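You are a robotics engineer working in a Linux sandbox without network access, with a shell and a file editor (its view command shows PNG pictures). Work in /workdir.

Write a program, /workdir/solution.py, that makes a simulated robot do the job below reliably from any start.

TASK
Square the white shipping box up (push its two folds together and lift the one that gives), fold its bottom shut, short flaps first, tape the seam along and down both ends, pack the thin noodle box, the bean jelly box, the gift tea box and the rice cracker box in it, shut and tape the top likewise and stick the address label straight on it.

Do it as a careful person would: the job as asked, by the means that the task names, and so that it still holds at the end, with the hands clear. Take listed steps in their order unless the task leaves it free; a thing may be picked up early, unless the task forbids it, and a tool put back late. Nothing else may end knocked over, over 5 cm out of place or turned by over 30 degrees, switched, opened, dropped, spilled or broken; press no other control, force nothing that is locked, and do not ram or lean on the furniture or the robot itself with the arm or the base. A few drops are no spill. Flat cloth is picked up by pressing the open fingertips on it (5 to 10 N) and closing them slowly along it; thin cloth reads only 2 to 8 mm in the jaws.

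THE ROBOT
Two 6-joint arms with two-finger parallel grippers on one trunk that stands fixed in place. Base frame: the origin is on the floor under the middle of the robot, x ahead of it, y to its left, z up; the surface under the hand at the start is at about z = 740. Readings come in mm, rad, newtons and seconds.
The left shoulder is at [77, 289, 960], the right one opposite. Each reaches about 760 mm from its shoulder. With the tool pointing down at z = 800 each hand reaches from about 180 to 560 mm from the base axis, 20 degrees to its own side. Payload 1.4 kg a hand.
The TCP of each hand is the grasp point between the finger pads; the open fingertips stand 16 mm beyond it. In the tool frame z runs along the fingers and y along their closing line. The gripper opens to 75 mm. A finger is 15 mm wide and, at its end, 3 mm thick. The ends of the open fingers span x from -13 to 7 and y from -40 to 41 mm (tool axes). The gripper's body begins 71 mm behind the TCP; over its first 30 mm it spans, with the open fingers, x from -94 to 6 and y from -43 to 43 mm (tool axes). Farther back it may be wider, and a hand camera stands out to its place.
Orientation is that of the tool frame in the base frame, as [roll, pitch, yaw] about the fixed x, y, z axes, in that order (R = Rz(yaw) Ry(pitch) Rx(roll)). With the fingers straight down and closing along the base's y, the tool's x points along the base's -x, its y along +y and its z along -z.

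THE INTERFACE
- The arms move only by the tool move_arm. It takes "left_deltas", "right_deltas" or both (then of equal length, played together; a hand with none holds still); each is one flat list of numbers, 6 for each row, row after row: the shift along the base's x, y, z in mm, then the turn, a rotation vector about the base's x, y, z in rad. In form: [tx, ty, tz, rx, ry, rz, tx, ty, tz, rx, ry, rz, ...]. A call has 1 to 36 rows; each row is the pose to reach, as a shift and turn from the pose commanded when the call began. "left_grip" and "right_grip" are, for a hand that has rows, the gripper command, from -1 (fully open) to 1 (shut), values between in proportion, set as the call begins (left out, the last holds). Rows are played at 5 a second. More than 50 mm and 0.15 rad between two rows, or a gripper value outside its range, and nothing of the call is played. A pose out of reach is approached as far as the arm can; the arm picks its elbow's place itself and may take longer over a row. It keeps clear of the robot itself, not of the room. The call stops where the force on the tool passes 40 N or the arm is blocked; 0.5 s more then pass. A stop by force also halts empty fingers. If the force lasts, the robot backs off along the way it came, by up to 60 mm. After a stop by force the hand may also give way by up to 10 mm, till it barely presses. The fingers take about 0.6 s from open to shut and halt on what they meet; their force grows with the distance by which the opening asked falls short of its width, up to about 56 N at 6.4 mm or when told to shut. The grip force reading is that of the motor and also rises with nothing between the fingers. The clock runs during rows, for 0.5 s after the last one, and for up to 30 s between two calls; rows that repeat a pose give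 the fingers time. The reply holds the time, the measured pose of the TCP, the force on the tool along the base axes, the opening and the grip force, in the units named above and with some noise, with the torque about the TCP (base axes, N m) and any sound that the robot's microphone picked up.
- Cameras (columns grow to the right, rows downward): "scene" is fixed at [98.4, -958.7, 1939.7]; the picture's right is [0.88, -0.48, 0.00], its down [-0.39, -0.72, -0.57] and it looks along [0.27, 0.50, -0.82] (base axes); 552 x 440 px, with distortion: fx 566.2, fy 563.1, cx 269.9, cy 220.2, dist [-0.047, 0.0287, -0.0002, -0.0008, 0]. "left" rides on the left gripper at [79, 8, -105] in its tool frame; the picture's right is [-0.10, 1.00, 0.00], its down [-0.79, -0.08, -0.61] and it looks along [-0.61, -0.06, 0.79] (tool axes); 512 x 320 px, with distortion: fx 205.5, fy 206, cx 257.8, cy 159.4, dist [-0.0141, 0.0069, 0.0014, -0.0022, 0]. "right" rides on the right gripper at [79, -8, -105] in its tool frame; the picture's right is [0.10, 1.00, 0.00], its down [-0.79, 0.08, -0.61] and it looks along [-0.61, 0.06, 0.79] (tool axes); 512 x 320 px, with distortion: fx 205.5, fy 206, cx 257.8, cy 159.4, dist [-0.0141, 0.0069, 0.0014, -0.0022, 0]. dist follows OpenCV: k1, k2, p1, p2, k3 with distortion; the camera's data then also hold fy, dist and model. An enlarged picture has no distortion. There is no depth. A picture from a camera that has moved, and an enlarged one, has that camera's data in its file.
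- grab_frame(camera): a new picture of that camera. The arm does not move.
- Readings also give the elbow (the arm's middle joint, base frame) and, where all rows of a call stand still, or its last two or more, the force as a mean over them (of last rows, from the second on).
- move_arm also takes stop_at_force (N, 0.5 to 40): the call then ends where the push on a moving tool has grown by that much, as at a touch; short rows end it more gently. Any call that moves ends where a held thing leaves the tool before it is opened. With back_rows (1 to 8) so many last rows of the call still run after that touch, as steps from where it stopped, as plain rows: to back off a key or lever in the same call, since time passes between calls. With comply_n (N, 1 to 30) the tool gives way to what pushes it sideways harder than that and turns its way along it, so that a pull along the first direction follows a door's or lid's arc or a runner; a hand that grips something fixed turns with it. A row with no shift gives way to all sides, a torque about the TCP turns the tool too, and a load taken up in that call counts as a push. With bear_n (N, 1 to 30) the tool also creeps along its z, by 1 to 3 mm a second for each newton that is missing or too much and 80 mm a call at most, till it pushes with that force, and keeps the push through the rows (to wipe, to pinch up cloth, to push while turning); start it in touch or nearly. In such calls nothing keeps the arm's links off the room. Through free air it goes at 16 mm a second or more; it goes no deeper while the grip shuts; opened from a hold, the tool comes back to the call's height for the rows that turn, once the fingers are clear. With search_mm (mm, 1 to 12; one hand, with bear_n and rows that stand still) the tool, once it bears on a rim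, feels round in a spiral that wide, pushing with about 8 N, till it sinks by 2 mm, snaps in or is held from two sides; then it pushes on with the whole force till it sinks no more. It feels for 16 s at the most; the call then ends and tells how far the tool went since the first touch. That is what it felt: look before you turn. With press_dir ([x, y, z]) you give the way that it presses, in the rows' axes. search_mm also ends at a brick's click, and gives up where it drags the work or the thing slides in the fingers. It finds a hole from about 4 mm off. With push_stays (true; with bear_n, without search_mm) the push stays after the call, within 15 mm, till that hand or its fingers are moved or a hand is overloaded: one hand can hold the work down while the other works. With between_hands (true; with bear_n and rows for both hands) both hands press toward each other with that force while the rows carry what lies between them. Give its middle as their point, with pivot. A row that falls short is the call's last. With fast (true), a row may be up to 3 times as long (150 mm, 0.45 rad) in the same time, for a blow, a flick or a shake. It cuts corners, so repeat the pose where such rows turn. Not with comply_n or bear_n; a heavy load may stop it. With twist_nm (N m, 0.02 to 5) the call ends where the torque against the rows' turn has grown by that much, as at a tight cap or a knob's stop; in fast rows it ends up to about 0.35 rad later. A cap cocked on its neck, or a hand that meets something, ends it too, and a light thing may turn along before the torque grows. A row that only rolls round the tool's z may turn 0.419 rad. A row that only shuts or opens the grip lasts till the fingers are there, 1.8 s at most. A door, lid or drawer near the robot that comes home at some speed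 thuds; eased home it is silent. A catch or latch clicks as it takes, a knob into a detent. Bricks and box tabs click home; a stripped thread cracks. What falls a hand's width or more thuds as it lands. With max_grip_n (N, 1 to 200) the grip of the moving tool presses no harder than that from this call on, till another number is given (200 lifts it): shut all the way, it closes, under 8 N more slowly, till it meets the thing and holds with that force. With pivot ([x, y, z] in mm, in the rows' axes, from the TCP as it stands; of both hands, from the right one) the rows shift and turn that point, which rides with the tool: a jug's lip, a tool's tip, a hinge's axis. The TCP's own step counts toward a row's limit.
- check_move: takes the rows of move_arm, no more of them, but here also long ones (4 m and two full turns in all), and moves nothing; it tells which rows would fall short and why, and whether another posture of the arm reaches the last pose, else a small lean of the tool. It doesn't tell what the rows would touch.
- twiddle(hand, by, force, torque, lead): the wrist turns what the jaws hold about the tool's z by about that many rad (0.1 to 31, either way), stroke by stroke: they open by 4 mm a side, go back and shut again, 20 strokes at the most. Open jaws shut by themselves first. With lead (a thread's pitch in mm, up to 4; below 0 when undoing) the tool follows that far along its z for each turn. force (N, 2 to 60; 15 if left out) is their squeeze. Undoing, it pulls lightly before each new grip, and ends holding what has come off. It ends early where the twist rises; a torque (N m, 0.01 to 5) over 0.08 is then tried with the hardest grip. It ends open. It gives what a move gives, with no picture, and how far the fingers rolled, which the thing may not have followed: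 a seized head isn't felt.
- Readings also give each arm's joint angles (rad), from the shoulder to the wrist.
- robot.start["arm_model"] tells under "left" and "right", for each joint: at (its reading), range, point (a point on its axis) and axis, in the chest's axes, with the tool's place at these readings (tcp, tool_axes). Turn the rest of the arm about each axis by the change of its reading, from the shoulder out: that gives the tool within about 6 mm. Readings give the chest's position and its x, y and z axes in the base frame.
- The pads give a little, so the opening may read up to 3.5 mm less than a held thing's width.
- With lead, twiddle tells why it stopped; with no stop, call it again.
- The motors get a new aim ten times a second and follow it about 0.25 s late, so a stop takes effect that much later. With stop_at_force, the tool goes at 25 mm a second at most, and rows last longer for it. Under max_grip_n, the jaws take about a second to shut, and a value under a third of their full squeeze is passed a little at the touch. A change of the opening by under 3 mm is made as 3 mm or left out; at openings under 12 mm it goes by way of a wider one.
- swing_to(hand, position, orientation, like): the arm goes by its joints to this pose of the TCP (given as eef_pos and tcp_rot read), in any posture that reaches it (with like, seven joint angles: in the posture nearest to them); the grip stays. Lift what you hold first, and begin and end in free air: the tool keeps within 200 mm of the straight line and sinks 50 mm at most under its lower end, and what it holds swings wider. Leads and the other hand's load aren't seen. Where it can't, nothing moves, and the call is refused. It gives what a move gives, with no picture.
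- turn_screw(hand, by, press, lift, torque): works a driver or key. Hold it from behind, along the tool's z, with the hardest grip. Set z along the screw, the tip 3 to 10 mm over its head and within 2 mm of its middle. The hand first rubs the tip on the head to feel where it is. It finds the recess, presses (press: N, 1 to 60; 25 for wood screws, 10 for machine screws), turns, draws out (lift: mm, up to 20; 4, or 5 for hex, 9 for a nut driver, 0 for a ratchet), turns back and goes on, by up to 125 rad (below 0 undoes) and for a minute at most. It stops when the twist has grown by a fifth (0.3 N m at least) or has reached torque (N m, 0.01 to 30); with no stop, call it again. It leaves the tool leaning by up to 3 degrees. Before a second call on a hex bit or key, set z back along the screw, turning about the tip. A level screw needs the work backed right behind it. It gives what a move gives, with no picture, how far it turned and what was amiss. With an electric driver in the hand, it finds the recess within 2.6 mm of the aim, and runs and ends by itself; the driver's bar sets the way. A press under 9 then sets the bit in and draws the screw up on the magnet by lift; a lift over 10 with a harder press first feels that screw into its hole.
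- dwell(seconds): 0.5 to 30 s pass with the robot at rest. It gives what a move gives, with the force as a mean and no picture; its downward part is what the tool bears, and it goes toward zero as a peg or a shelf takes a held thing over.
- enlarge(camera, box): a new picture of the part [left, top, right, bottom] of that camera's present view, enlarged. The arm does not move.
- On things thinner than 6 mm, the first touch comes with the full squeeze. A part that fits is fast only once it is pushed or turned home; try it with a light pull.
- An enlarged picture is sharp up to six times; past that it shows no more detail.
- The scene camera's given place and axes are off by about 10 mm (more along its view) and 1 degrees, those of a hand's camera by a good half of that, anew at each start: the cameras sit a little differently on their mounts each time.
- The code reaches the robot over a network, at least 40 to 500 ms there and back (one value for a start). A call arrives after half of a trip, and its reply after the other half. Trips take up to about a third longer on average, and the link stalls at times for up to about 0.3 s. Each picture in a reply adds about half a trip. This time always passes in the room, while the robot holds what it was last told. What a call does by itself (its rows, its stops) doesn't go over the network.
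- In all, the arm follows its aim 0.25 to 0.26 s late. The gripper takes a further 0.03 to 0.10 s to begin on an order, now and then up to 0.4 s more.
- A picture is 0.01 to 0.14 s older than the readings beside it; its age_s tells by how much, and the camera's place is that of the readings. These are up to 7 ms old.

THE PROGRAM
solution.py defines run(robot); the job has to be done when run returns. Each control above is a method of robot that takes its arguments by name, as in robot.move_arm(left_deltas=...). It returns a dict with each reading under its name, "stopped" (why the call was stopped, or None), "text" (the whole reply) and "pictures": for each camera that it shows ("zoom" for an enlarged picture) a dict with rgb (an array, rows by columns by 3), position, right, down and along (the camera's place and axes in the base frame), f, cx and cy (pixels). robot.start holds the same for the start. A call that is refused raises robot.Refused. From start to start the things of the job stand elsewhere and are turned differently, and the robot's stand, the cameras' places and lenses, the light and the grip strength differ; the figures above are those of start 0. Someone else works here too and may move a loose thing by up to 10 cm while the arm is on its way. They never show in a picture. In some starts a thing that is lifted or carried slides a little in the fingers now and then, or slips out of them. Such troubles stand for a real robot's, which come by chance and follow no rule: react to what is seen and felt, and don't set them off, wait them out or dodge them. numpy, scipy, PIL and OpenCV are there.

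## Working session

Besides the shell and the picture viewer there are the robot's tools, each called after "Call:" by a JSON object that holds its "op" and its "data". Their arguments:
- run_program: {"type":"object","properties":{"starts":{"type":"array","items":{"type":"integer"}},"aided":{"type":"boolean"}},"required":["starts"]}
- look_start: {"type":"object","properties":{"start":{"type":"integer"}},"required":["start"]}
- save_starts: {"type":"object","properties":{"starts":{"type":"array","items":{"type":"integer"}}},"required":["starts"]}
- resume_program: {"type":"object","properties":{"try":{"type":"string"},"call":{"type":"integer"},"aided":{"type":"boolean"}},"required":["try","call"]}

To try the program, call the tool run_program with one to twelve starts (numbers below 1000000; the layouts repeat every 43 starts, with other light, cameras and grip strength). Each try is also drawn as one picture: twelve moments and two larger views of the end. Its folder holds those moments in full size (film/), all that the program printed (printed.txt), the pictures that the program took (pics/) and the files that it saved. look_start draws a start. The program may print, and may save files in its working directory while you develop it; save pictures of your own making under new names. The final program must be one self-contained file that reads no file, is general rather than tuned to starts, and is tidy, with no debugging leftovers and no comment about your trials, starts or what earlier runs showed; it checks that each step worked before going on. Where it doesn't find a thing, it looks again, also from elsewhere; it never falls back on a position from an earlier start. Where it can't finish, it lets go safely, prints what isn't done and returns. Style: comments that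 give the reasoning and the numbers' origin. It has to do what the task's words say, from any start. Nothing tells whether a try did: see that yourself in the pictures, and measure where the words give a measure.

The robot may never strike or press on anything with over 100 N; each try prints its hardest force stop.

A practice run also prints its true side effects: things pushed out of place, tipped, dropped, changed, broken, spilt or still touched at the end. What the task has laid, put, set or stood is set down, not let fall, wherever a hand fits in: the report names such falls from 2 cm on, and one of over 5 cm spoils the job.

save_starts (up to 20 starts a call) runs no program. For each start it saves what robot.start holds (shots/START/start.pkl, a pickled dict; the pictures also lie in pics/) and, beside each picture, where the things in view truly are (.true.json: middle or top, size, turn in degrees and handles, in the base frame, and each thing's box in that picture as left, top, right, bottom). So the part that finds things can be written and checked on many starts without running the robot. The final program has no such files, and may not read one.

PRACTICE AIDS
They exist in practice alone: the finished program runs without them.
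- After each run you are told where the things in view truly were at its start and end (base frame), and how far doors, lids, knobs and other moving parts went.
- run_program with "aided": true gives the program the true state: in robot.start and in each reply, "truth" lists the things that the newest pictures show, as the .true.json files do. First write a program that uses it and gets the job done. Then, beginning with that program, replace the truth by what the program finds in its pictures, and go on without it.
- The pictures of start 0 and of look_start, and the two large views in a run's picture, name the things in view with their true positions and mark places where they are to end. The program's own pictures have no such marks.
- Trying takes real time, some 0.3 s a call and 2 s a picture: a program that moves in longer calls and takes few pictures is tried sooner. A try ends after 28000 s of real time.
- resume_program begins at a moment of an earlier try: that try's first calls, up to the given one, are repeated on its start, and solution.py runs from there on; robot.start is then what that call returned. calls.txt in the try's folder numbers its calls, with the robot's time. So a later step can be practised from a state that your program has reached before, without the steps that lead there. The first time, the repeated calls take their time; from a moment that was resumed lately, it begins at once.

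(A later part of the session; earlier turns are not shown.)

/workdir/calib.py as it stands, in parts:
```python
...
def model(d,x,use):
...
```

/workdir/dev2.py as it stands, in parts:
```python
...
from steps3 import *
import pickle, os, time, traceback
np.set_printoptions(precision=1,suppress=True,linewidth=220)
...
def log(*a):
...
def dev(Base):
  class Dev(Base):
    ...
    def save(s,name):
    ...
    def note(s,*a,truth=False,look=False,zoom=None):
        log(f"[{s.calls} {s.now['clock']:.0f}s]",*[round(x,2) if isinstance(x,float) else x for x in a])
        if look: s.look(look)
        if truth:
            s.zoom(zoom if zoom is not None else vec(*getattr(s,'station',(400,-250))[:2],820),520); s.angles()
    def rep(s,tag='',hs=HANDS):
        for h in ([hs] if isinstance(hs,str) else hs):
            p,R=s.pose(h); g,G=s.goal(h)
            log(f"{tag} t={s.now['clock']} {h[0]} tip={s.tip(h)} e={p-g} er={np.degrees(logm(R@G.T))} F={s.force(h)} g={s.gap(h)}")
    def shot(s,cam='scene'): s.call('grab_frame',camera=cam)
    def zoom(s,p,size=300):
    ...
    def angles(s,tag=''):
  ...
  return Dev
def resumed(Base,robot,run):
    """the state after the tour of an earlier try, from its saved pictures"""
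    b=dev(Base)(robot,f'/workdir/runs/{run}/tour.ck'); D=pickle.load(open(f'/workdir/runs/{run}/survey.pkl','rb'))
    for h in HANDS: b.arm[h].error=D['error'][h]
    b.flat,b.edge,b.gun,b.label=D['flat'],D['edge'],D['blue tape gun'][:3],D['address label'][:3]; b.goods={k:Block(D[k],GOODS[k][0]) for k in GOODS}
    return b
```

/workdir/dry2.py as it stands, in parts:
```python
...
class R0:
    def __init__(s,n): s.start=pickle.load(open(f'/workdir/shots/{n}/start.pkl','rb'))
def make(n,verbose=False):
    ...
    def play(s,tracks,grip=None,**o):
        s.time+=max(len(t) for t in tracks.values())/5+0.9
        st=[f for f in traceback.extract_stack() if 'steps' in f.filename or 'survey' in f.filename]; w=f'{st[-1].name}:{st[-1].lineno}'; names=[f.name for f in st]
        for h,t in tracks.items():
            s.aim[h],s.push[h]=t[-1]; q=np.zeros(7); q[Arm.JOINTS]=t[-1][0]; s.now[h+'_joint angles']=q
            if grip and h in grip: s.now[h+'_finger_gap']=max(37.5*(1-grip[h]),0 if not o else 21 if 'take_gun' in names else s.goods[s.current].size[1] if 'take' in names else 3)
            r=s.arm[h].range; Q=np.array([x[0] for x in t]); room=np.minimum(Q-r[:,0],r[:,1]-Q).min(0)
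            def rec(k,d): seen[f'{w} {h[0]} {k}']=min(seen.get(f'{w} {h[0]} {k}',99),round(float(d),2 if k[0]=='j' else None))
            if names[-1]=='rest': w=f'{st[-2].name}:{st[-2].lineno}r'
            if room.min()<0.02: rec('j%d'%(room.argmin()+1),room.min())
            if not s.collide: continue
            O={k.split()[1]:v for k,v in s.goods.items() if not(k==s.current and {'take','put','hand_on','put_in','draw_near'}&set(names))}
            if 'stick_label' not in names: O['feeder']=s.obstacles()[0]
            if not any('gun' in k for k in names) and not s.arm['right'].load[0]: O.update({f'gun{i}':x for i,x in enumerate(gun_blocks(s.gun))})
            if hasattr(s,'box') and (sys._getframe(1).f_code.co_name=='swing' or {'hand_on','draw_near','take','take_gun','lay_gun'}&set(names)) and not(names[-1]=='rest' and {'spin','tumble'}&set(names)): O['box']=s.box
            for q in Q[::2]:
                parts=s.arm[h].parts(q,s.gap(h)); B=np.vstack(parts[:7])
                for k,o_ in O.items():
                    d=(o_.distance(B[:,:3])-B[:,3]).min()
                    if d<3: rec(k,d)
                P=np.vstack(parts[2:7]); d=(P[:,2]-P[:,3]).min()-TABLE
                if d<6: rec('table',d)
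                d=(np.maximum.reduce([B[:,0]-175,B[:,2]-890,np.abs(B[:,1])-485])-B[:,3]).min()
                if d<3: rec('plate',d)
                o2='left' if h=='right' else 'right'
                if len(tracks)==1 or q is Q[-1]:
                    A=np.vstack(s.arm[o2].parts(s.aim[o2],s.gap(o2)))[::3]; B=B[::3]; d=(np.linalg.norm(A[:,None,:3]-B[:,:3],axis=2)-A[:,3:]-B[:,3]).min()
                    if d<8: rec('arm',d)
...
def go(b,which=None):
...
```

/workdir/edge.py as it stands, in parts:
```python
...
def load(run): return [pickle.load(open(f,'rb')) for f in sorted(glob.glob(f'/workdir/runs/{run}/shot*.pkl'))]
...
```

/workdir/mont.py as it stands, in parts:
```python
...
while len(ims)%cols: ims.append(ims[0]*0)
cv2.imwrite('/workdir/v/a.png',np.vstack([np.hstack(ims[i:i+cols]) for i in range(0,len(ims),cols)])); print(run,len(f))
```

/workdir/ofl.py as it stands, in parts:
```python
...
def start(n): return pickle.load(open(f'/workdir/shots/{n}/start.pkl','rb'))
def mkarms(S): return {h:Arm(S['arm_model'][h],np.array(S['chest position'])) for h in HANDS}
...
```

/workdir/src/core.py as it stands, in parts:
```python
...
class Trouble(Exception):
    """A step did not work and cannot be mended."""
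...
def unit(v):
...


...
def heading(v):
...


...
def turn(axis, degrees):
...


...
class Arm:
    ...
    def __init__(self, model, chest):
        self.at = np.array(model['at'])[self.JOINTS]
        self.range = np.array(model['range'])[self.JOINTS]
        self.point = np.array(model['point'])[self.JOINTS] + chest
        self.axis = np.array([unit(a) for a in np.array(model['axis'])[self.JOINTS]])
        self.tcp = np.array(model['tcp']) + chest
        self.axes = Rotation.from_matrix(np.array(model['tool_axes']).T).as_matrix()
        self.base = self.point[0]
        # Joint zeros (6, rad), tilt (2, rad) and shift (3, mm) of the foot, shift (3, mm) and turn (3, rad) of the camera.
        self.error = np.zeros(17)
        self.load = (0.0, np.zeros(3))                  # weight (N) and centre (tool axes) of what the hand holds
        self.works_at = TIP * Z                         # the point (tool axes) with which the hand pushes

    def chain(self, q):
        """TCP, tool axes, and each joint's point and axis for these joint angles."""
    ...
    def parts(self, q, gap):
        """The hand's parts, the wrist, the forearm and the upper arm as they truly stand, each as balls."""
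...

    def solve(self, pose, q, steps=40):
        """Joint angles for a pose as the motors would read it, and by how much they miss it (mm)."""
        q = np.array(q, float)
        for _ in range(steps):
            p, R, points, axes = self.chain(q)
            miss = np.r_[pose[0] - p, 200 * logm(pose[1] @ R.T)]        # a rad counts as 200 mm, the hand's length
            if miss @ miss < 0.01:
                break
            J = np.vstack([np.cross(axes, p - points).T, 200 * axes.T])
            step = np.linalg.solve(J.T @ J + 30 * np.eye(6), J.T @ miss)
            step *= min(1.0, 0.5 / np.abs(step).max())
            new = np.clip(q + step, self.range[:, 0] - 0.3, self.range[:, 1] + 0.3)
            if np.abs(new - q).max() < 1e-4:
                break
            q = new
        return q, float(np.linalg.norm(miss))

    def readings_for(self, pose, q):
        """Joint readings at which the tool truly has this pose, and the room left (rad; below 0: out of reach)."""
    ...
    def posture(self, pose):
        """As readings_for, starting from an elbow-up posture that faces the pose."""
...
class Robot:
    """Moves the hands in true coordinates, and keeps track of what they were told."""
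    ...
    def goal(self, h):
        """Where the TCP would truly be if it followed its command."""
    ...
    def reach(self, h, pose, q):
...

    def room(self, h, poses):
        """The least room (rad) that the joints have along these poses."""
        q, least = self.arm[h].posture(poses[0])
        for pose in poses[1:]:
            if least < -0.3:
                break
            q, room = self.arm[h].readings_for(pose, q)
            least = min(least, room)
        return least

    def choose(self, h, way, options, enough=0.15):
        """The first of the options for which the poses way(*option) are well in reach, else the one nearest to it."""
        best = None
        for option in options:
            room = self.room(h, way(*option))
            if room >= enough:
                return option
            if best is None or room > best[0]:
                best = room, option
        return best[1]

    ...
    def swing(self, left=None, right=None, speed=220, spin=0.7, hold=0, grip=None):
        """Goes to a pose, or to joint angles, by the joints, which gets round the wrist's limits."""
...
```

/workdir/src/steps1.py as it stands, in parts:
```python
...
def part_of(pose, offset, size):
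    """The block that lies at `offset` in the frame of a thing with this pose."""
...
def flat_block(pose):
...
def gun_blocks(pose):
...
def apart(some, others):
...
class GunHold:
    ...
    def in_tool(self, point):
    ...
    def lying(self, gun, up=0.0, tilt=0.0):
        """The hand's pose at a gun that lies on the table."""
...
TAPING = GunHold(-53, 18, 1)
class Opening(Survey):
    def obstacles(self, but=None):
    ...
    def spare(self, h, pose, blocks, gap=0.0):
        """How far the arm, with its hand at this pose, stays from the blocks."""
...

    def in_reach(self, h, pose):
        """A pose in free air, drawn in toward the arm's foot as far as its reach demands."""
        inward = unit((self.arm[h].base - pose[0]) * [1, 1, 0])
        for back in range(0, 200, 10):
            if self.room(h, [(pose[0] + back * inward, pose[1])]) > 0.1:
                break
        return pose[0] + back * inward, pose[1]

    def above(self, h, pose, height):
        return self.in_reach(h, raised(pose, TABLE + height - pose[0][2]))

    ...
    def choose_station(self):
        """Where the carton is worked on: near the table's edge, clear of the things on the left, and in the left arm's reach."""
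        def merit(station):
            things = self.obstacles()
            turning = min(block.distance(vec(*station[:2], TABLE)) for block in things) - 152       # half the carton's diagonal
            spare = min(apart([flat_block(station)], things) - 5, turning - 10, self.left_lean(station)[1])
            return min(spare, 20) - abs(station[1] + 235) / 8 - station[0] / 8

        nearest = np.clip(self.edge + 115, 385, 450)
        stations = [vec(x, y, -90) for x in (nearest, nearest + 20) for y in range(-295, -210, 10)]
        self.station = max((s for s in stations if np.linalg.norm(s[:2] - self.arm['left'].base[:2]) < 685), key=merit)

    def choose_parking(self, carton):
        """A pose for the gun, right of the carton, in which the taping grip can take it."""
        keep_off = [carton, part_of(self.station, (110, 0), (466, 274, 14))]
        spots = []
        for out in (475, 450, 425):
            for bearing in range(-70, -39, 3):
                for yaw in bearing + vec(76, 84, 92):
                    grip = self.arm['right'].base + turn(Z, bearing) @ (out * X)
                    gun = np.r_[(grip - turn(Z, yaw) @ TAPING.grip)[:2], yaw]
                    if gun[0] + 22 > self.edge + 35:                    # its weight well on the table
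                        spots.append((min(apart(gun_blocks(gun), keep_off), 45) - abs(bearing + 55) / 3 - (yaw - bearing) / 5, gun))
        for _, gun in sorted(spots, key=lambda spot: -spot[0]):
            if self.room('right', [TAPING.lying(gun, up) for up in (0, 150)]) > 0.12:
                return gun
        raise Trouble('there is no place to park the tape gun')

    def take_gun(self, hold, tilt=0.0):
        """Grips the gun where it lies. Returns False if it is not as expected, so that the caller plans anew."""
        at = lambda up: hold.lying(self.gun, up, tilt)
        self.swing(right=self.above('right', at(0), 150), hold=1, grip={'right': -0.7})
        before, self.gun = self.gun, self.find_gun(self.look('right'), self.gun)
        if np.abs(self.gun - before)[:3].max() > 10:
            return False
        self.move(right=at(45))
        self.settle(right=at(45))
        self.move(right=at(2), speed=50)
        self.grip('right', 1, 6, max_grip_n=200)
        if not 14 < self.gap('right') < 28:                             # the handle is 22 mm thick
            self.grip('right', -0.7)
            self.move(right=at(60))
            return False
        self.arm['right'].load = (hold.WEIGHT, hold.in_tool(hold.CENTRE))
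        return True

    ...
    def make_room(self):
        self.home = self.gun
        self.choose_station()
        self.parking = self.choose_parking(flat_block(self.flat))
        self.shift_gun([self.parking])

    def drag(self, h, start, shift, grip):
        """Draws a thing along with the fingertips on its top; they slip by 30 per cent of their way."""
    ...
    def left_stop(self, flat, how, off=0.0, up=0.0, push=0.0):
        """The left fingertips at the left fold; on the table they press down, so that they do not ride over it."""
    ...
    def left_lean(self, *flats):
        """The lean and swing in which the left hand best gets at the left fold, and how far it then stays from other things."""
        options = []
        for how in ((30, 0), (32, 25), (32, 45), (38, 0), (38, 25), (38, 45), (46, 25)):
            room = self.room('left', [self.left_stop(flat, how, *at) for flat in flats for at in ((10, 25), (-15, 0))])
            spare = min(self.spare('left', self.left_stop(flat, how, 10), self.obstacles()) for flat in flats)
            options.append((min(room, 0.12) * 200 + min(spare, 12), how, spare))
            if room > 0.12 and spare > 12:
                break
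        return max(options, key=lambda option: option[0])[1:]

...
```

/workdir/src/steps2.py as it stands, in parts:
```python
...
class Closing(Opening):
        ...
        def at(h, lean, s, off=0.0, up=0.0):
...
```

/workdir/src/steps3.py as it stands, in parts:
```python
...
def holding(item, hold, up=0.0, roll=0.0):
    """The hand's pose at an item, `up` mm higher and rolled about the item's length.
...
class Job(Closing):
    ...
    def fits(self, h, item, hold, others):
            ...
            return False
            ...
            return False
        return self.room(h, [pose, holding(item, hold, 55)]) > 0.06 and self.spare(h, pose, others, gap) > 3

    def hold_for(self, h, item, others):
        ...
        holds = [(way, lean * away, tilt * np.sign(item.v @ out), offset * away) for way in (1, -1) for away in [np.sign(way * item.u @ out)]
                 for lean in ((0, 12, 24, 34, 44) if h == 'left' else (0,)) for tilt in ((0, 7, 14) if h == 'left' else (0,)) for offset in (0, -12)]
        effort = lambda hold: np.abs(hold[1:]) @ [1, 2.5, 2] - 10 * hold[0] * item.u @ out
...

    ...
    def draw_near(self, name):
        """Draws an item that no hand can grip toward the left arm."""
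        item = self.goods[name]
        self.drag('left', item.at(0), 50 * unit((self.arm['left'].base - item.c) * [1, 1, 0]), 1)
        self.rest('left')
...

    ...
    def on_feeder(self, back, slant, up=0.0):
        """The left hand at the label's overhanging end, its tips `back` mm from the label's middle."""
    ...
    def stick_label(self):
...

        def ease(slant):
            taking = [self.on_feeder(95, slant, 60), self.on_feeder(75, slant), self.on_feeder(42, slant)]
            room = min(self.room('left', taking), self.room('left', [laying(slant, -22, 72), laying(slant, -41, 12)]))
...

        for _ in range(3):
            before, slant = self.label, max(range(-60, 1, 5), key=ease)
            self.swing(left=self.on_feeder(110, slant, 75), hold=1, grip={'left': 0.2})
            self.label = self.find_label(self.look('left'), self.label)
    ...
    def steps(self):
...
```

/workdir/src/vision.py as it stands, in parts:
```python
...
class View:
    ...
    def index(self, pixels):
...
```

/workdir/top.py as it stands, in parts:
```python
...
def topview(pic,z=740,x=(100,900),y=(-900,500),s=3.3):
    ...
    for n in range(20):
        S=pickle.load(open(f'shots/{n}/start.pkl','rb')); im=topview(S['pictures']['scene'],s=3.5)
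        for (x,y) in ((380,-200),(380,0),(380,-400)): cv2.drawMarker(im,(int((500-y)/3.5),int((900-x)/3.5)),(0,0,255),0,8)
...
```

```bash
cd /workdir && sed -i "s/if names\[-1\]=='rest': w/if names[-1]=='rest' and len(st)>1: w/" dry2.py
export OMP_NUM_THREADS=1 OPENBLAS_NUM_THREADS=1; (python3 dry2.py 0 1 2 3 4 5 6 7 8 9 > /tmp/m1.txt 2>&1 &) ; timeout 570 python3 dry2.py 10 11 12 13 14 15 16 17 18 19 > /tmp/m2.txt 2>&1; cat /tmp/m1.txt /tmp/m2.txt | cut -c1-500
```

```text
0 ok 1061 [ 385. -255.  -90.] [ 273.4 -723.1    6. ] hn pn pj pt hc pc  spin:170 l plate -12; stick_label:203 l plate 2 (6s)
1 ok 1125 [ 385. -235.  -90.] [ 316.4 -698.3   12. ] hn pn hj pj ht pt hc pc  spin:170 l plate -14; stick_label:203 l plate 2; stick_label:203 l arm -13; stick_label:204 l arm -52; stick_label:205r l arm -26 (5s)
2 ok 1096 [ 385. -235.  -90.] [ 316.4 -698.2   12. ] hn pn hj pj ht pt hc pc  spin:170 l plate -14; stick_label:203 l plate 2 (5s)
3 ok 1072 [ 385. -235.  -90.] [ 316.3 -698.4   12. ] hn pn pj ht pt hc pc  slide:224 l feeder 1; spin:170 l plate -14; stick_label:196 l plate 3; stick_label:201 l plate 3 (5s)
4 packing: the right hand cannot reach [374.  85. 804.] (-0.08, [0.82, 1.51, 0.01, 1.61, 1.57, 0.82]) pack:156 put_in:130 take:90 502 [ 406. -285.  -90.] [ 316.2 -698.4   12. ] hn pn  slide:224 r gun1 -4; crack_open:268 r gun1 -4; crack_open:268 r gun2 -5; crack_open:272 r gun1 -3; crack_open:272 r gun2 -7; crack_open:280 r gun1 -3; crack_open:280 r gun2 -3; crack_open:281 r gun1 2; crack_open:281 r gun2 1; press_flaps:102r r box 1; take:87 r j4 0.0 (4s)
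5 ok 1121 [ 385. -255.  -90.] [ 295.3 -711.2    9. ] pj ht pt hc pc dn hn pn  spin:170 l plate -12; stick_label:203 l plate 2 (6s)
6 ok 1107 [ 385. -235.  -90.] [ 316.2 -698.2   12. ] hn pn hj pj ht pt hc pc  spin:170 l plate -14; stick_label:196 l plate 2; stick_label:201 l plate 2; stick_label:204 l arm -13 (6s)
7 ok 1049 [ 385. -295.  -90.] [ 295.2 -711.1    9. ] pj hn pn ht pt pc  crack_open:268 r gun1 -3; crack_open:268 r gun2 -5; crack_open:272 r gun1 -2; crack_open:272 r gun2 -6; crack_open:280 r gun1 0; crack_open:280 r gun2 -3; crack_open:281 r gun1 3; crack_open:281 r gun2 1; press_flaps:102r r box 1; spin:170 l plate -9; stick_label:203 l plate 2 (7s)
8 ok 1048 [ 385. -275.  -90.] [ 273.2 -722.9    6. ] hn pn pj pt hc pc  press_flaps:102r r box 2; spin:170 l plate -10; stick_label:196 l plate 3; stick_label:201 l plate 3 (6s)
9 ok 1078 [ 385. -265.  -90.] [ 273.4 -722.7    6. ] hn pn pj ht pt hc pc  spin:170 l plate -11; stick_label:203 l plate 2 (6s)
10 ok 1045 [ 385. -245.  -90.] [ 294.9 -711.1    9. ] hn pn pj pt hc pc  slide:220 l plate -16; slide:221 l plate -16; slide:224 l plate -11; take:94 r feeder 2; take:87 r plate 0; take:90 r plate -21; take:92 r plate -21; take:94 r plate -13; take:100 r plate -13; take:92 l plate -1; take:94 l plate -11; take:100 l plate 3; spin:170 l plate -13; stick_label:187 l plate -2; stick_label:203 l plate 3; stick_label:203 l arm -10; stick_label:204 l arm -47; stick_label:205r l arm -18 (5s)
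11 ok 1083 [ 385. -225.  -90.] [ 316.4 -698.2   12. ] hn pn pj ht pt hc pc  take:87 r box -1; take:92 l plate -1; take:94 l plate -11; take:100 l plate 3; spin:170 l plate -15; stick_label:187 l plate 1; stick_label:191 l plate 2; stick_label:196 l plate 2; stick_label:201 l plate 2 (6s)
12 ok 1097 [ 385. -235.  -90.] [ 316.3 -698.3   12. ] hn pn pj ht pt hc pc  spin:170 l plate -14; stick_label:187 l plate -11; stick_label:191 l plate -4; stick_label:196 l plate 3; stick_label:201 l plate 3 (5s)
13 ok 1093 [ 385. -265.  -90.] [ 273.4 -722.8    6. ] hn pn hj pj pt hc pc  put:105 l plate -15; put:107 l plate -15; put:108 l plate -15; put:109 l plate -15; spin:170 l plate -11; stick_label:203 l plate 2 (6s)
14 ok 1067 [ 415. -265.  -90.] [ 316.3 -698.3   12. ] hn pn pj ht pt hc pc  press_flaps:102r r box 2 (6s)
15 ok 1107 [ 385. -235.  -90.] [ 316.3 -698.5   12. ] hn pn hj pj ht pt hc pc  spin:170 l plate -14; stick_label:203 l plate 2 (6s)
16 ok 1109 [ 415. -235.  -90.] [ 316.2 -698.5   12. ] hn pn hj pj ht pt hc pc  take:94 l feeder 0 (6s)
17 ok 1082 [ 393. -235.  -90.] [ 316.3 -698.3   12. ] pj hn pn ht pt hc pc  spin:170 l plate -8 (6s)
18 ok 1120 [ 385. -235.  -90.] [ 316.3 -698.3   12. ] hn pn hj pj ht pt hc pc  spin:170 l plate -14; stick_label:203 l plate 3; stick_label:203 l arm -5; stick_label:204 l arm -39; stick_label:205r l arm -13 (6s)
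19 ok 1134 [ 391.9 -235.   -90. ] [ 316.4 -698.4   12. ] hn pn ht pt hc pc dj hj pj  drag:188 l feeder 1; spin:170 l plate -9 (6s)
```

```bash
cd /workdir && cat > /tmp/p.py <<'E'
import sys; sys.path.insert(0,'/workdir')
from top import *
ims=[]
for z in (860,885):
 row=[]
 for n in (0,2,5,8,11,14):
  S=pickle.load(open(f'/workdir/shots/{n}/start.pkl','rb')); im=topview(S['pictures']['scene'],z=z,x=(-150,300),y=(-600,-100),s=2)
  for x in (100,150,200): cv2.line(im,(0,(300-x)//2),(12,(300-x)//2),(0,0,255)); cv2.line(im,(238,(300-x)//2),(250,(300-x)//2),(0,0,255))
  for y in (-400,-500): cv2.line(im,((-100-y)//2,0),((-100-y)//2,12),(0,0,255))
  cv2.putText(im,f"{n} {np.int32(S['pictures']['scene']['position'][:2])}",(3,220),0,0.45,(0,255,255),1); row.append(im)
 ims.append(np.hstack(row))
cv2.imwrite('/workdir/v/a.png',np.vstack(ims))
E
python3 /tmp/p.py
```

```text
(no output)
```

View /workdir/v/a.png

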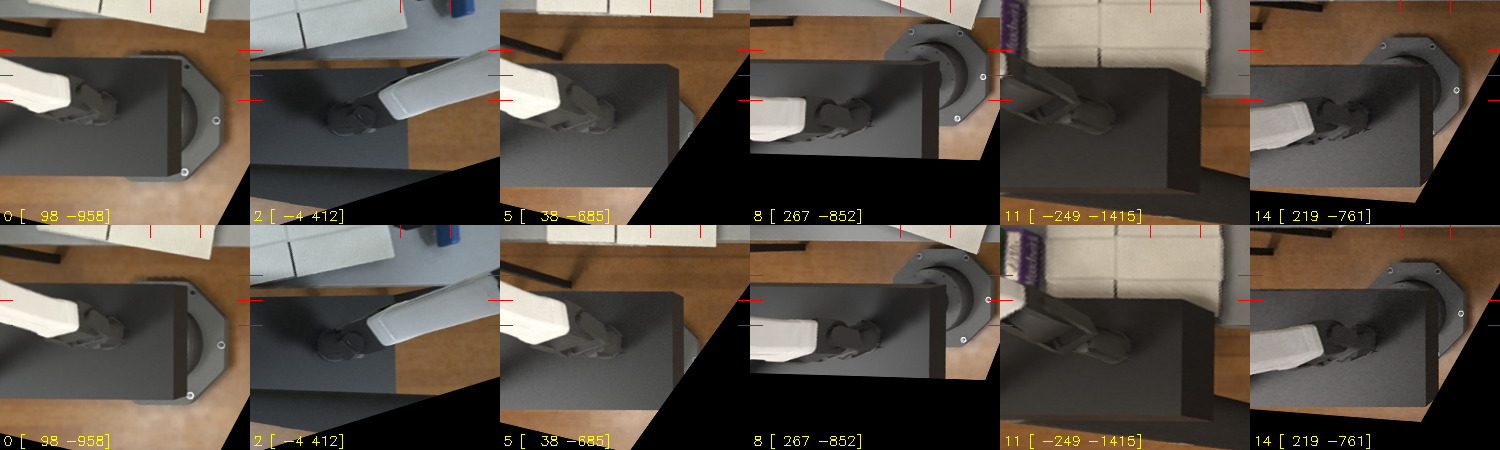

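```bash
cd /workdir && cat > ed.py <<'E'
def sub(f,a,b):
    f='/workdir/'+(f if '.' in f else f'src/{f}.py'); s=open(f).read(); assert a in s,(f,a); open(f,'w').write(s.replace(a,b))
def cut(f,a,b,new):
    f='/workdir/'+(f if '.' in f else f'src/{f}.py'); s=open(f).read(); i=s.index(a); j=s.index(b,i) if b else len(s); open(f,'w').write(s[:i]+new+s[j:])
E
python3 - <<'E'
from ed import *
sub('core',"    def solve(self",'''    def off_plate(self, q):
        """How far the hand and the forearm stay from the plate that carries the arms."""
        x, y, z, radius = np.vstack(self.parts(q, 0)[2:7]).T
        return (np.maximum.reduce([x - 170, np.abs(y) - 440, z - 890]) - radius).min()

    def solve(self''')
cut('core',"    def room(self","    def choose(",'''    def room(self, h, poses):
        """The least room (rad) that the joints have along these poses; 50 mm to the robot's plate count as a rad."""
        arm, q, least = self.arm[h], None, 1.0
        for pose in poses:
            q, room = arm.posture(pose) if q is None else arm.readings_for(pose, q)
            least = min(least, room, arm.off_plate(q) / 50)
            if least < -0.3:
                break
        return least

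''')
sub('steps1',"np.clip(self.edge + 115, 385, 450)","np.clip(self.edge + 115, 400, 450)")
cut('steps1',"    def choose_parking","    def take_gun",'''    def choose_parking(self):
        """A pose for the gun, right of the carton and of the hand at its fold, in which the taping grip can take it."""
        keep_off = [flat_block(self.flat), part_of(self.station, (115, 0), (476, 274, 14))]
        spots = []
        for out in range(430, 521, 15):
            for bearing in range(-76, -39, 3):
                for yaw in bearing + vec(70, 76, 84):
                    grip = self.arm['right'].base + turn(Z, bearing) @ (out * X)
                    gun = np.r_[(grip - turn(Z, yaw) @ TAPING.grip)[:2], yaw]
                    if gun[0] + 22 > self.edge + 35:                    # its weight well on the table
                        spots.append((min(apart(gun_blocks(gun), keep_off), 35) - abs(bearing + 55) / 3 - abs(out - 460) / 8, gun))
        for _, gun in sorted(spots, key=lambda spot: -spot[0]):
            if self.room('right', [TAPING.lying(gun, up) for up in (0, 45)]) > 0.14:
                return gun
        raise Trouble('there is no place to park the tape gun')

''')
sub('steps1',"self.choose_parking(flat_block(self.flat))","self.choose_parking()")
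sub('steps3',"holding(item, hold, 55)]","holding(item, hold, 60)]")
sub('steps3',"at(65)","at(60)"); sub('steps3',", 245)",", 260)")
sub('steps3',"range(-60, 1, 5)","range(-60, -24, 5)")
sub('dry2.py',"B[:,0]-175,B[:,2]-890,np.abs(B[:,1])-485","B[:,0]-170,B[:,2]-890,np.abs(B[:,1])-440")
E
cat > d.sh <<'E'
#!/bin/bash
cd /workdir; export OMP_NUM_THREADS=1 OPENBLAS_NUM_THREADS=1; python3 dry2.py 0 1 2 3 4 5 6 7 8 9 > /tmp/m1.txt 2>&1 &
timeout 570 python3 dry2.py 10 11 12 13 14 15 16 17 18 19 > /tmp/m2.txt 2>&1; wait; cat /tmp/m1.txt /tmp/m2.txt | cut -c1-${W:-420}
E
chmod +x d.sh; ./d.sh
```

```text
0 ok 1064 [ 400. -255.  -90.] [ 270.4 -714.5    0. ] hn pn pj pt hc pc   (6s)
1 ok 1126 [ 400. -235.  -90.] [ 312.6 -690.     6. ] hn pn hj pj ht pt hc pc  spin:170 l plate 2; stick_label:196 l plate 1; stick_label:201 l plate 1; stick_label:203 l plate 0 (6s)
2 ok 1097 [ 400. -235.  -90.] [ 312.6 -689.9    6. ] hn pn hj pj ht pt hc pc  spin:170 l plate 2 (6s)
3 ok 1074 [ 400. -235.  -90.] [ 312.5 -690.1    6. ] hn pn pj ht pt hc pc  slide:224 l feeder -2; spin:170 l plate 2 (5s)
4 ok 1077 [ 406. -285.  -90.] [ 309.2 -744.2    3. ] hn pn hj pj ht pt pc  press_flaps:102r r box 1 (7s)
5 ok 1124 [ 400. -255.  -90.] [ 297.8 -716.5    3. ] pj ht pt hc pc dn hn pn   (6s)
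6 ok 1108 [ 400. -235.  -90.] [ 312.4 -689.9    6. ] hn pn hj pj ht pt hc pc  hand_on:118 l j4 0.0; spin:170 l plate 2 (6s)
7 ok 1052 [ 400. -285.  -90.] [ 309.4 -744.     3. ] pj hn pn ht pt pc  press_flaps:102r r box 1 (8s)
8 ok 1053 [ 400. -275.  -90.] [ 248.3 -724.7   -3. ] hn pn pj pt hc pc  press_flaps:102r r box 2 (6s)
9 folding the bottom shut: the left hand cannot reach [ 416. -182. 1031.] (-0.14, [0.81, 1.21, -0.11, 1.22, 0.97, -0.5]) <lambda>:222 shut:111 press_flaps:97 196 [ 400. -265.  -90.] [ 297.7 -716.3    3. ]   (2s)
10 packing: the left hand cannot reach [-89. 308. 890.] (-0.62, [-2.88, -0.11, 2.31, 1.46, 1.56, -2.36]) pack:156 draw_near:124 drag:186 681 [ 400. -245.  -90.] [ 291.5 -702.6    3. ] hn pn pj pt dc dc dc dc  slide:220 l plate -11; slide:221 l plate -11; slide:224 l plate -5; take:94 r feeder 2; take:87 r plate -6; take:90 r plate -10; take:92 r plate -10; take:94 r plate -2; take:100 r plate -2; drag:188 l j3 0.0; d
11 folding the bottom shut: the left hand cannot reach [ 416. -182. 1031.] (-0.14, [0.81, 1.21, -0.11, 1.22, 0.97, -0.5]) <lambda>:222 shut:111 press_flaps:97 210 [ 400. -265.  -90.] [ 270.4 -714.2    0. ]  slide:224 l feeder 2 (2s)
12 ok 1095 [ 400. -235.  -90.] [ 312.5 -690.     6. ] hn pn pj ht pt hc pc  take:87 r box 2; spin:170 l plate 2; stick_label:187 l plate -11; stick_label:191 l plate -6 (6s)
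13 ok 1091 [ 400. -255.  -90.] [ 270.4 -714.2    0. ] hn pn hj pj pt hc pc   (6s)
14 ok 1070 [ 415. -265.  -90.] [ 332.2 -730.4    6. ] hn pn pj ht pt hc pc  press_flaps:102r r box 2 (6s)
15 packing: the left hand cannot reach [612. 289. 784.] (-0.07, [0.16, 1.59, -0.03, 1.53, 1.78, -1.77]) pack:156 hand_on:113 take:92 472 [ 400. -235.  -90.] [ 312.5 -690.2    6. ] hn  take:90 l j4 0.01 (3s)
16 ok 1113 [ 415. -235.  -90.] [ 319.  -703.7    6. ] hn pn hj pj ht pt hc pc  take:94 l feeder 0 (6s)
17 ok 1085 [ 400. -235.  -90.] [ 312.5 -690.     6. ] pj hn pn ht pt hc pc  spin:170 l plate 2 (6s)
18 ok 1120 [ 400. -235.  -90.] [ 312.5 -690.     6. ] hn pn hj pj ht pt hc pc  spin:170 l plate 2; stick_label:187 l j4 0.0 (6s)
19 ok 1134 [ 400. -235.  -90.] [ 312.6 -690.1    6. ] hn pn ht pt hc pc dj hj pj  hand_on:118 l j4 0.0; drag:188 l feeder 1; spin:170 l plate 2 (6s)
```

```bash
cd /workdir && python3 - <<'E'
from ofl import *
a=mkarms(start(0))['left']; print(a.range.T)
for q3 in np.arange(0,0.7,0.07):
    p,R,pts,ax=a.chain(vec(0,1.2,q3,0.5,1.57,0)); print(round(q3,2),np.linalg.norm(pts[3]-pts[1]).round(1),end='; ')
E
```

```text
[[-2.6 -1.5  0.  -1.5  0.  -2.1]
 [ 3.   2.1  3.1  1.5  3.1  2.1]]
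0.0 512.6; 0.07 514.4; 0.14 515.7; 0.21 516.2; 0.28 516.2; 0.35 515.5; 0.42 514.2; 0.49 512.3; 0.56 509.7; 0.63 506.5; 
```

```bash
cd /workdir && python3 - <<'E'
from ed import *
sub('core',"        self.point = np.array(model['point'])","        self.range[2, 0] = 0.36                         # the elbow, 1 mm short of the full stretch\n        self.point = np.array(model['point'])")
sub('core',"""            step *= min(1.0""","""            if q[2] + step[2] < self.range[2, 0]:                       # stretched out: the other joints do their best
                J[:, 2] = 0
                step = np.linalg.solve(J.T @ J + 30 * np.eye(6), J.T @ miss)
                step[2] = self.range[2, 0] - q[2]
            step *= min(1.0""")
sub('core',"np.vstack(self.parts(q, 0)[2:7]).T","np.vstack(self.parts(q, 40)[:7]).T")
sub('steps3',"(0, 12, 24, 34, 44) if h","(0, -12, 12, -24, 24, 34, 44) if h")
sub('steps3',"""        \"\"\"Draws an item that no hand can grip toward the left arm.\"\"\"
        item = self.goods[name]
        self.drag('left', item.at(0), 50 * unit((self.arm['left'].base - item.c) * [1, 1, 0]), 1)""","""        \"\"\"Draws an item that no hand can grip toward the middle of the left arm's reach.\"\"\"
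        item = self.goods[name]
        self.drag('left', item.at(0), 50 * unit(vec(400, 250, TABLE) - item.c), 1)""")
sub('steps3',"taking = [self.on_feeder(95, slant, 60),","taking = [self.on_feeder(95, slant, 60),")
sub('steps3',"self.on_feeder(110, slant, 75)","self.on_feeder(95, slant, 60)")
sub('steps1',"""            spare = min(self.spare('left', self.left_stop(flat, how, 10), self.obstacles()) for flat in flats)
            options.append((min(room, 0.12) * 200 + min(spare, 12), how, spare))
            if room > 0.12 and spare > 12:
                break
        return max(options, key=lambda option: option[0])[1:]""","""            spare = min(100 * room, *(self.spare('left', self.left_stop(flat, how, 10), self.obstacles()) for flat in flats))
            options.append((how, min(spare, 20)))
            if spare > 12:
                break
        return max(options, key=lambda option: option[1])""")
sub('steps1',"(38, 45), (46, 25)):","(38, 45), (46, 25), (30, -20), (22, 0)):")
E
./d.sh
```

```text
0 ok 1065 [ 400. -255.  -90.] [ 270.4 -714.5    0. ] hn pn pj pt hc pc   (7s)
1 ok 1126 [ 400. -235.  -90.] [ 312.6 -690.     6. ] hn pn hj pj ht pt hc pc  spin:170 l plate 2; stick_label:196 l plate 1; stick_label:201 l plate 1; stick_label:203 l plate 0 (6s)
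2 ok 1097 [ 400. -235.  -90.] [ 312.6 -689.9    6. ] hn pn hj pj ht pt hc pc  spin:170 l plate 2 (6s)
3 ok 1074 [ 400. -235.  -90.] [ 312.5 -690.1    6. ] hn pn pj ht pt hc pc  spin:170 l plate 2 (6s)
4 ok 1071 [ 406. -265.  -90.] [ 332.1 -730.5    6. ] hn pn hj pj ht pt pc  press_flaps:102r r box 2 (7s)
5 ok 1124 [ 400. -255.  -90.] [ 297.8 -716.5    3. ] pj ht pt hc pc dn hn pn   (6s)
6 ok 1108 [ 400. -235.  -90.] [ 312.4 -689.9    6. ] hn pn hj pj ht pt hc pc  hand_on:118 l j4 0.0; spin:170 l plate 2 (6s)
7 ok 1051 [ 400. -275.  -90.] [ 303.5 -730.2    3. ] pj hn pn ht pt pc  press_flaps:102r r box 2 (8s)
8 ok 1053 [ 400. -275.  -90.] [ 248.3 -724.7   -3. ] hn pn pj pt hc pc  press_flaps:102r r box 2 (6s)
9 ok 1081 [ 400. -265.  -90.] [ 297.7 -716.3    3. ] hn pn pj ht pt hc pc  press_flaps:102r r box 3 (6s)
10 packing: the left hand cannot reach [  73.  299. 1000.] (-0.23, [0.02, -0.65, 2.24, 1.77, 1.57, 0.0]) pack:156 hand_on:113 take:86 605 [ 400. -245.  -90.] [ 291.5 -702.6    3. ] hn pn pj pt hc  take:94 r feeder 2; take:87 r plate -6; take:90 r plate -10; take:92 r plate -10; take:94 r plate -2; take:100 r plate -2 (4s)
11 packing: the left hand cannot reach [  50.  300. 1000.] (-0.28, [0.9, -0.73, 2.26, 1.82, 1.55, 0.1]) pack:156 hand_on:113 take:86 640 [ 400. -265.  -90.] [ 270.4 -714.2    0. ] hn pn pj ht pt hc  slide:224 l feeder 1; press_flaps:102r r box 3 (5s)
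12 ok 1095 [ 400. -235.  -90.] [ 312.5 -690.     6. ] hn pn pj ht pt hc pc  take:87 r box 2; spin:170 l plate 2; stick_label:187 l plate -11; stick_label:191 l plate -6 (6s)
13 ok 1103 [ 400. -255.  -90.] [ 270.4 -714.2    0. ] hn pn hj pj pt hc pc   (7s)
14 ok 1070 [ 415. -265.  -90.] [ 332.2 -730.4    6. ] hn pn pj ht pt hc pc  press_flaps:102r r box 2 (6s)
15 ok 1108 [ 400. -235.  -90.] [ 312.5 -690.2    6. ] hn pn hj pj ht pt hc pc  spin:170 l plate 2 (6s)
16 ok 1113 [ 415. -235.  -90.] [ 319.  -703.7    6. ] hn pn hj pj ht pt hc pc  take:94 l feeder 0 (6s)
17 ok 1085 [ 400. -235.  -90.] [ 312.5 -690.     6. ] pj hn pn ht pt hc pc  spin:170 l plate 2 (6s)
18 ok 1120 [ 400. -235.  -90.] [ 312.5 -690.     6. ] hn pn hj pj ht pt hc pc  spin:170 l plate 2; stick_label:187 l j4 0.0 (6s)
19 ok 1134 [ 400. -235.  -90.] [ 312.6 -690.1    6. ] hn pn ht pt hc pc dj hj pj  hand_on:118 l j4 0.0; drag:188 l feeder 1; spin:170 l plate 2 (6s)
```

```bash
cd /workdir && python3 - <<'E'
from ed import *
sub('core',"def off_plate(self, q):","def off_plate(self, q, gap):"); sub('core',"self.parts(q, 40)","self.parts(q, gap)")
sub('core',"def room(self, h, poses):","def room(self, h, poses, gap=0.0):"); sub('core',"arm.off_plate(q) / 50","arm.off_plate(q, gap) / 50")
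sub('steps3',"holding(item, hold, 60)]) > 0.06","holding(item, hold, 60)], gap) > 0.06")
cut('steps1',"    def in_reach(","    def above(",'''    def in_reach(self, h, pose):
        """A pose in free air, shifted toward the arm's foot or away from it as far as its reach demands."""
        inward = unit((self.arm[h].base - pose[0]) * [1, 1, 0])
        inward *= 1 if np.hypot(*(pose[0] + pose[1] @ WRIST - self.arm[h].base)[:2]) > 330 else -1
        shifted = lambda by: [(pose[0] + by * inward, pose[1])]
        return shifted(*self.choose(h, shifted, [(by,) for by in range(0, 200, 10)], 0.1))[0]

''')
sub('steps3',"self.above(h, at(0), 260)","self.above(h, at(0), 260 if h == 'right' else 150)")
sub('steps3',"self.above('left', self.goal('left'), 260)","self.above('left', self.goal('left'), 150)")
sub('steps3',"self.swing(left=self.on_feeder(95, slant, 60), hold","self.swing(left=self.in_reach('left', self.on_feeder(95, slant, 60)), hold")
sub('dev2.py',"            s.zoom(zoom if","            s.zoom(zoom if")
sub('dev2.py',"520); s.angles()","520); s.angles(); s.tell(a[0])")
sub('dev2.py',"    def rep(s,",'''    def tell(s,tag):
        T=s.truth; g=lambda k:(np.int32(T[k].get('centre',T[k].get('top'))).tolist(),int(T[k]['yaw']),T[k].get('tilt')) if k in s.fresh else None
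        if 'gun' in tag:
            log('      true gun',g('blue tape gun'),'expected',s.pose('right')[0]+s.pose('right')[1]@TAPING.in_tool(29*Z) if s.arm['right'].load[0] else '','gap',s.gap('right'))
        if tag=='packed': log('      true',[g(k) for k in GOODS])
        if tag in('band','label off'): log('      true label',g('address label'))
        if tag in('box','flat','pinch','top'):
            P=lambda k:vec(*T[k]['centre']); F=s.fresh
            if {'box left wall','box right wall'}<=F: log('      true box',(P('box left wall')+P('box right wall'))/2,round(heading(P('box right wall')-P('box left wall')),1))
    def rep(s,''')
cut('dev2.py',"def resumed(",None,'''def go(robot,ck=None,first=0,last=99):
    """runs the steps first..last; ck = checkpoint file of an earlier try"""
    b=dev(Job)(robot,ck and f'/workdir/runs/{ck}.ck')
    for k,(name,step) in enumerate(b.steps()):
        if first<=k<=last:
            log('==',k,name)
            try: step()
            except Exception as e:
                log('FAILED',name,repr(e)[:300],' '.join(f'{f.name}:{f.lineno}' for f in traceback.extract_tb(e.__traceback__) if '/src/' in f.filename))
                b.note('end',truth=True); b.shot(); return b
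            b.save(f's{k}')
    log('DONE'); return b
def resumed(robot,run):
    """the checkpoint of that run whose clock is the present one"""
    for f in glob.glob(f'/workdir/runs/{run}/*.ck'):
        if abs(pickle.load(open(f,'rb'))['now']['clock']-robot.start['clock'])<3: return f[len('/workdir/runs/'):-3]
''')
sub('dev2.py',"import pickle, os","import glob, pickle, os")
E
cat > solution.py <<'E'
import sys; sys.path.insert(0,'/workdir')
from dev2 import *
def run(robot): go(robot)
E
python3 dry2.py 10 11 12 | cut -c1-400
```

```text
10 sticking the label on: the left hand cannot reach [425.  69. 825.] (-0.09, [0.72, 0.82, 2.6, -1.62, 1.71, -1.42]) stick_label:187 1016 [ 400. -245.  -90.] [ 291.5 -702.6    3. ] hn pn pj ht pt hc pc  take:94 r feeder 2 (7s)
11 ok 1090 [ 400. -265.  -90.] [ 270.4 -714.2    0. ] hn pn pj ht pt hc pc  slide:223 l feeder 1; press_flaps:102r r box 3 (7s)
12 ok 1092 [ 400. -235.  -90.] [ 312.5 -690.     6. ] hn pn pj ht pt hc pc  take:87 r box 2; spin:170 l plate 2; stick_label:187 l plate -11; stick_label:191 l plate -6 (6s)
```

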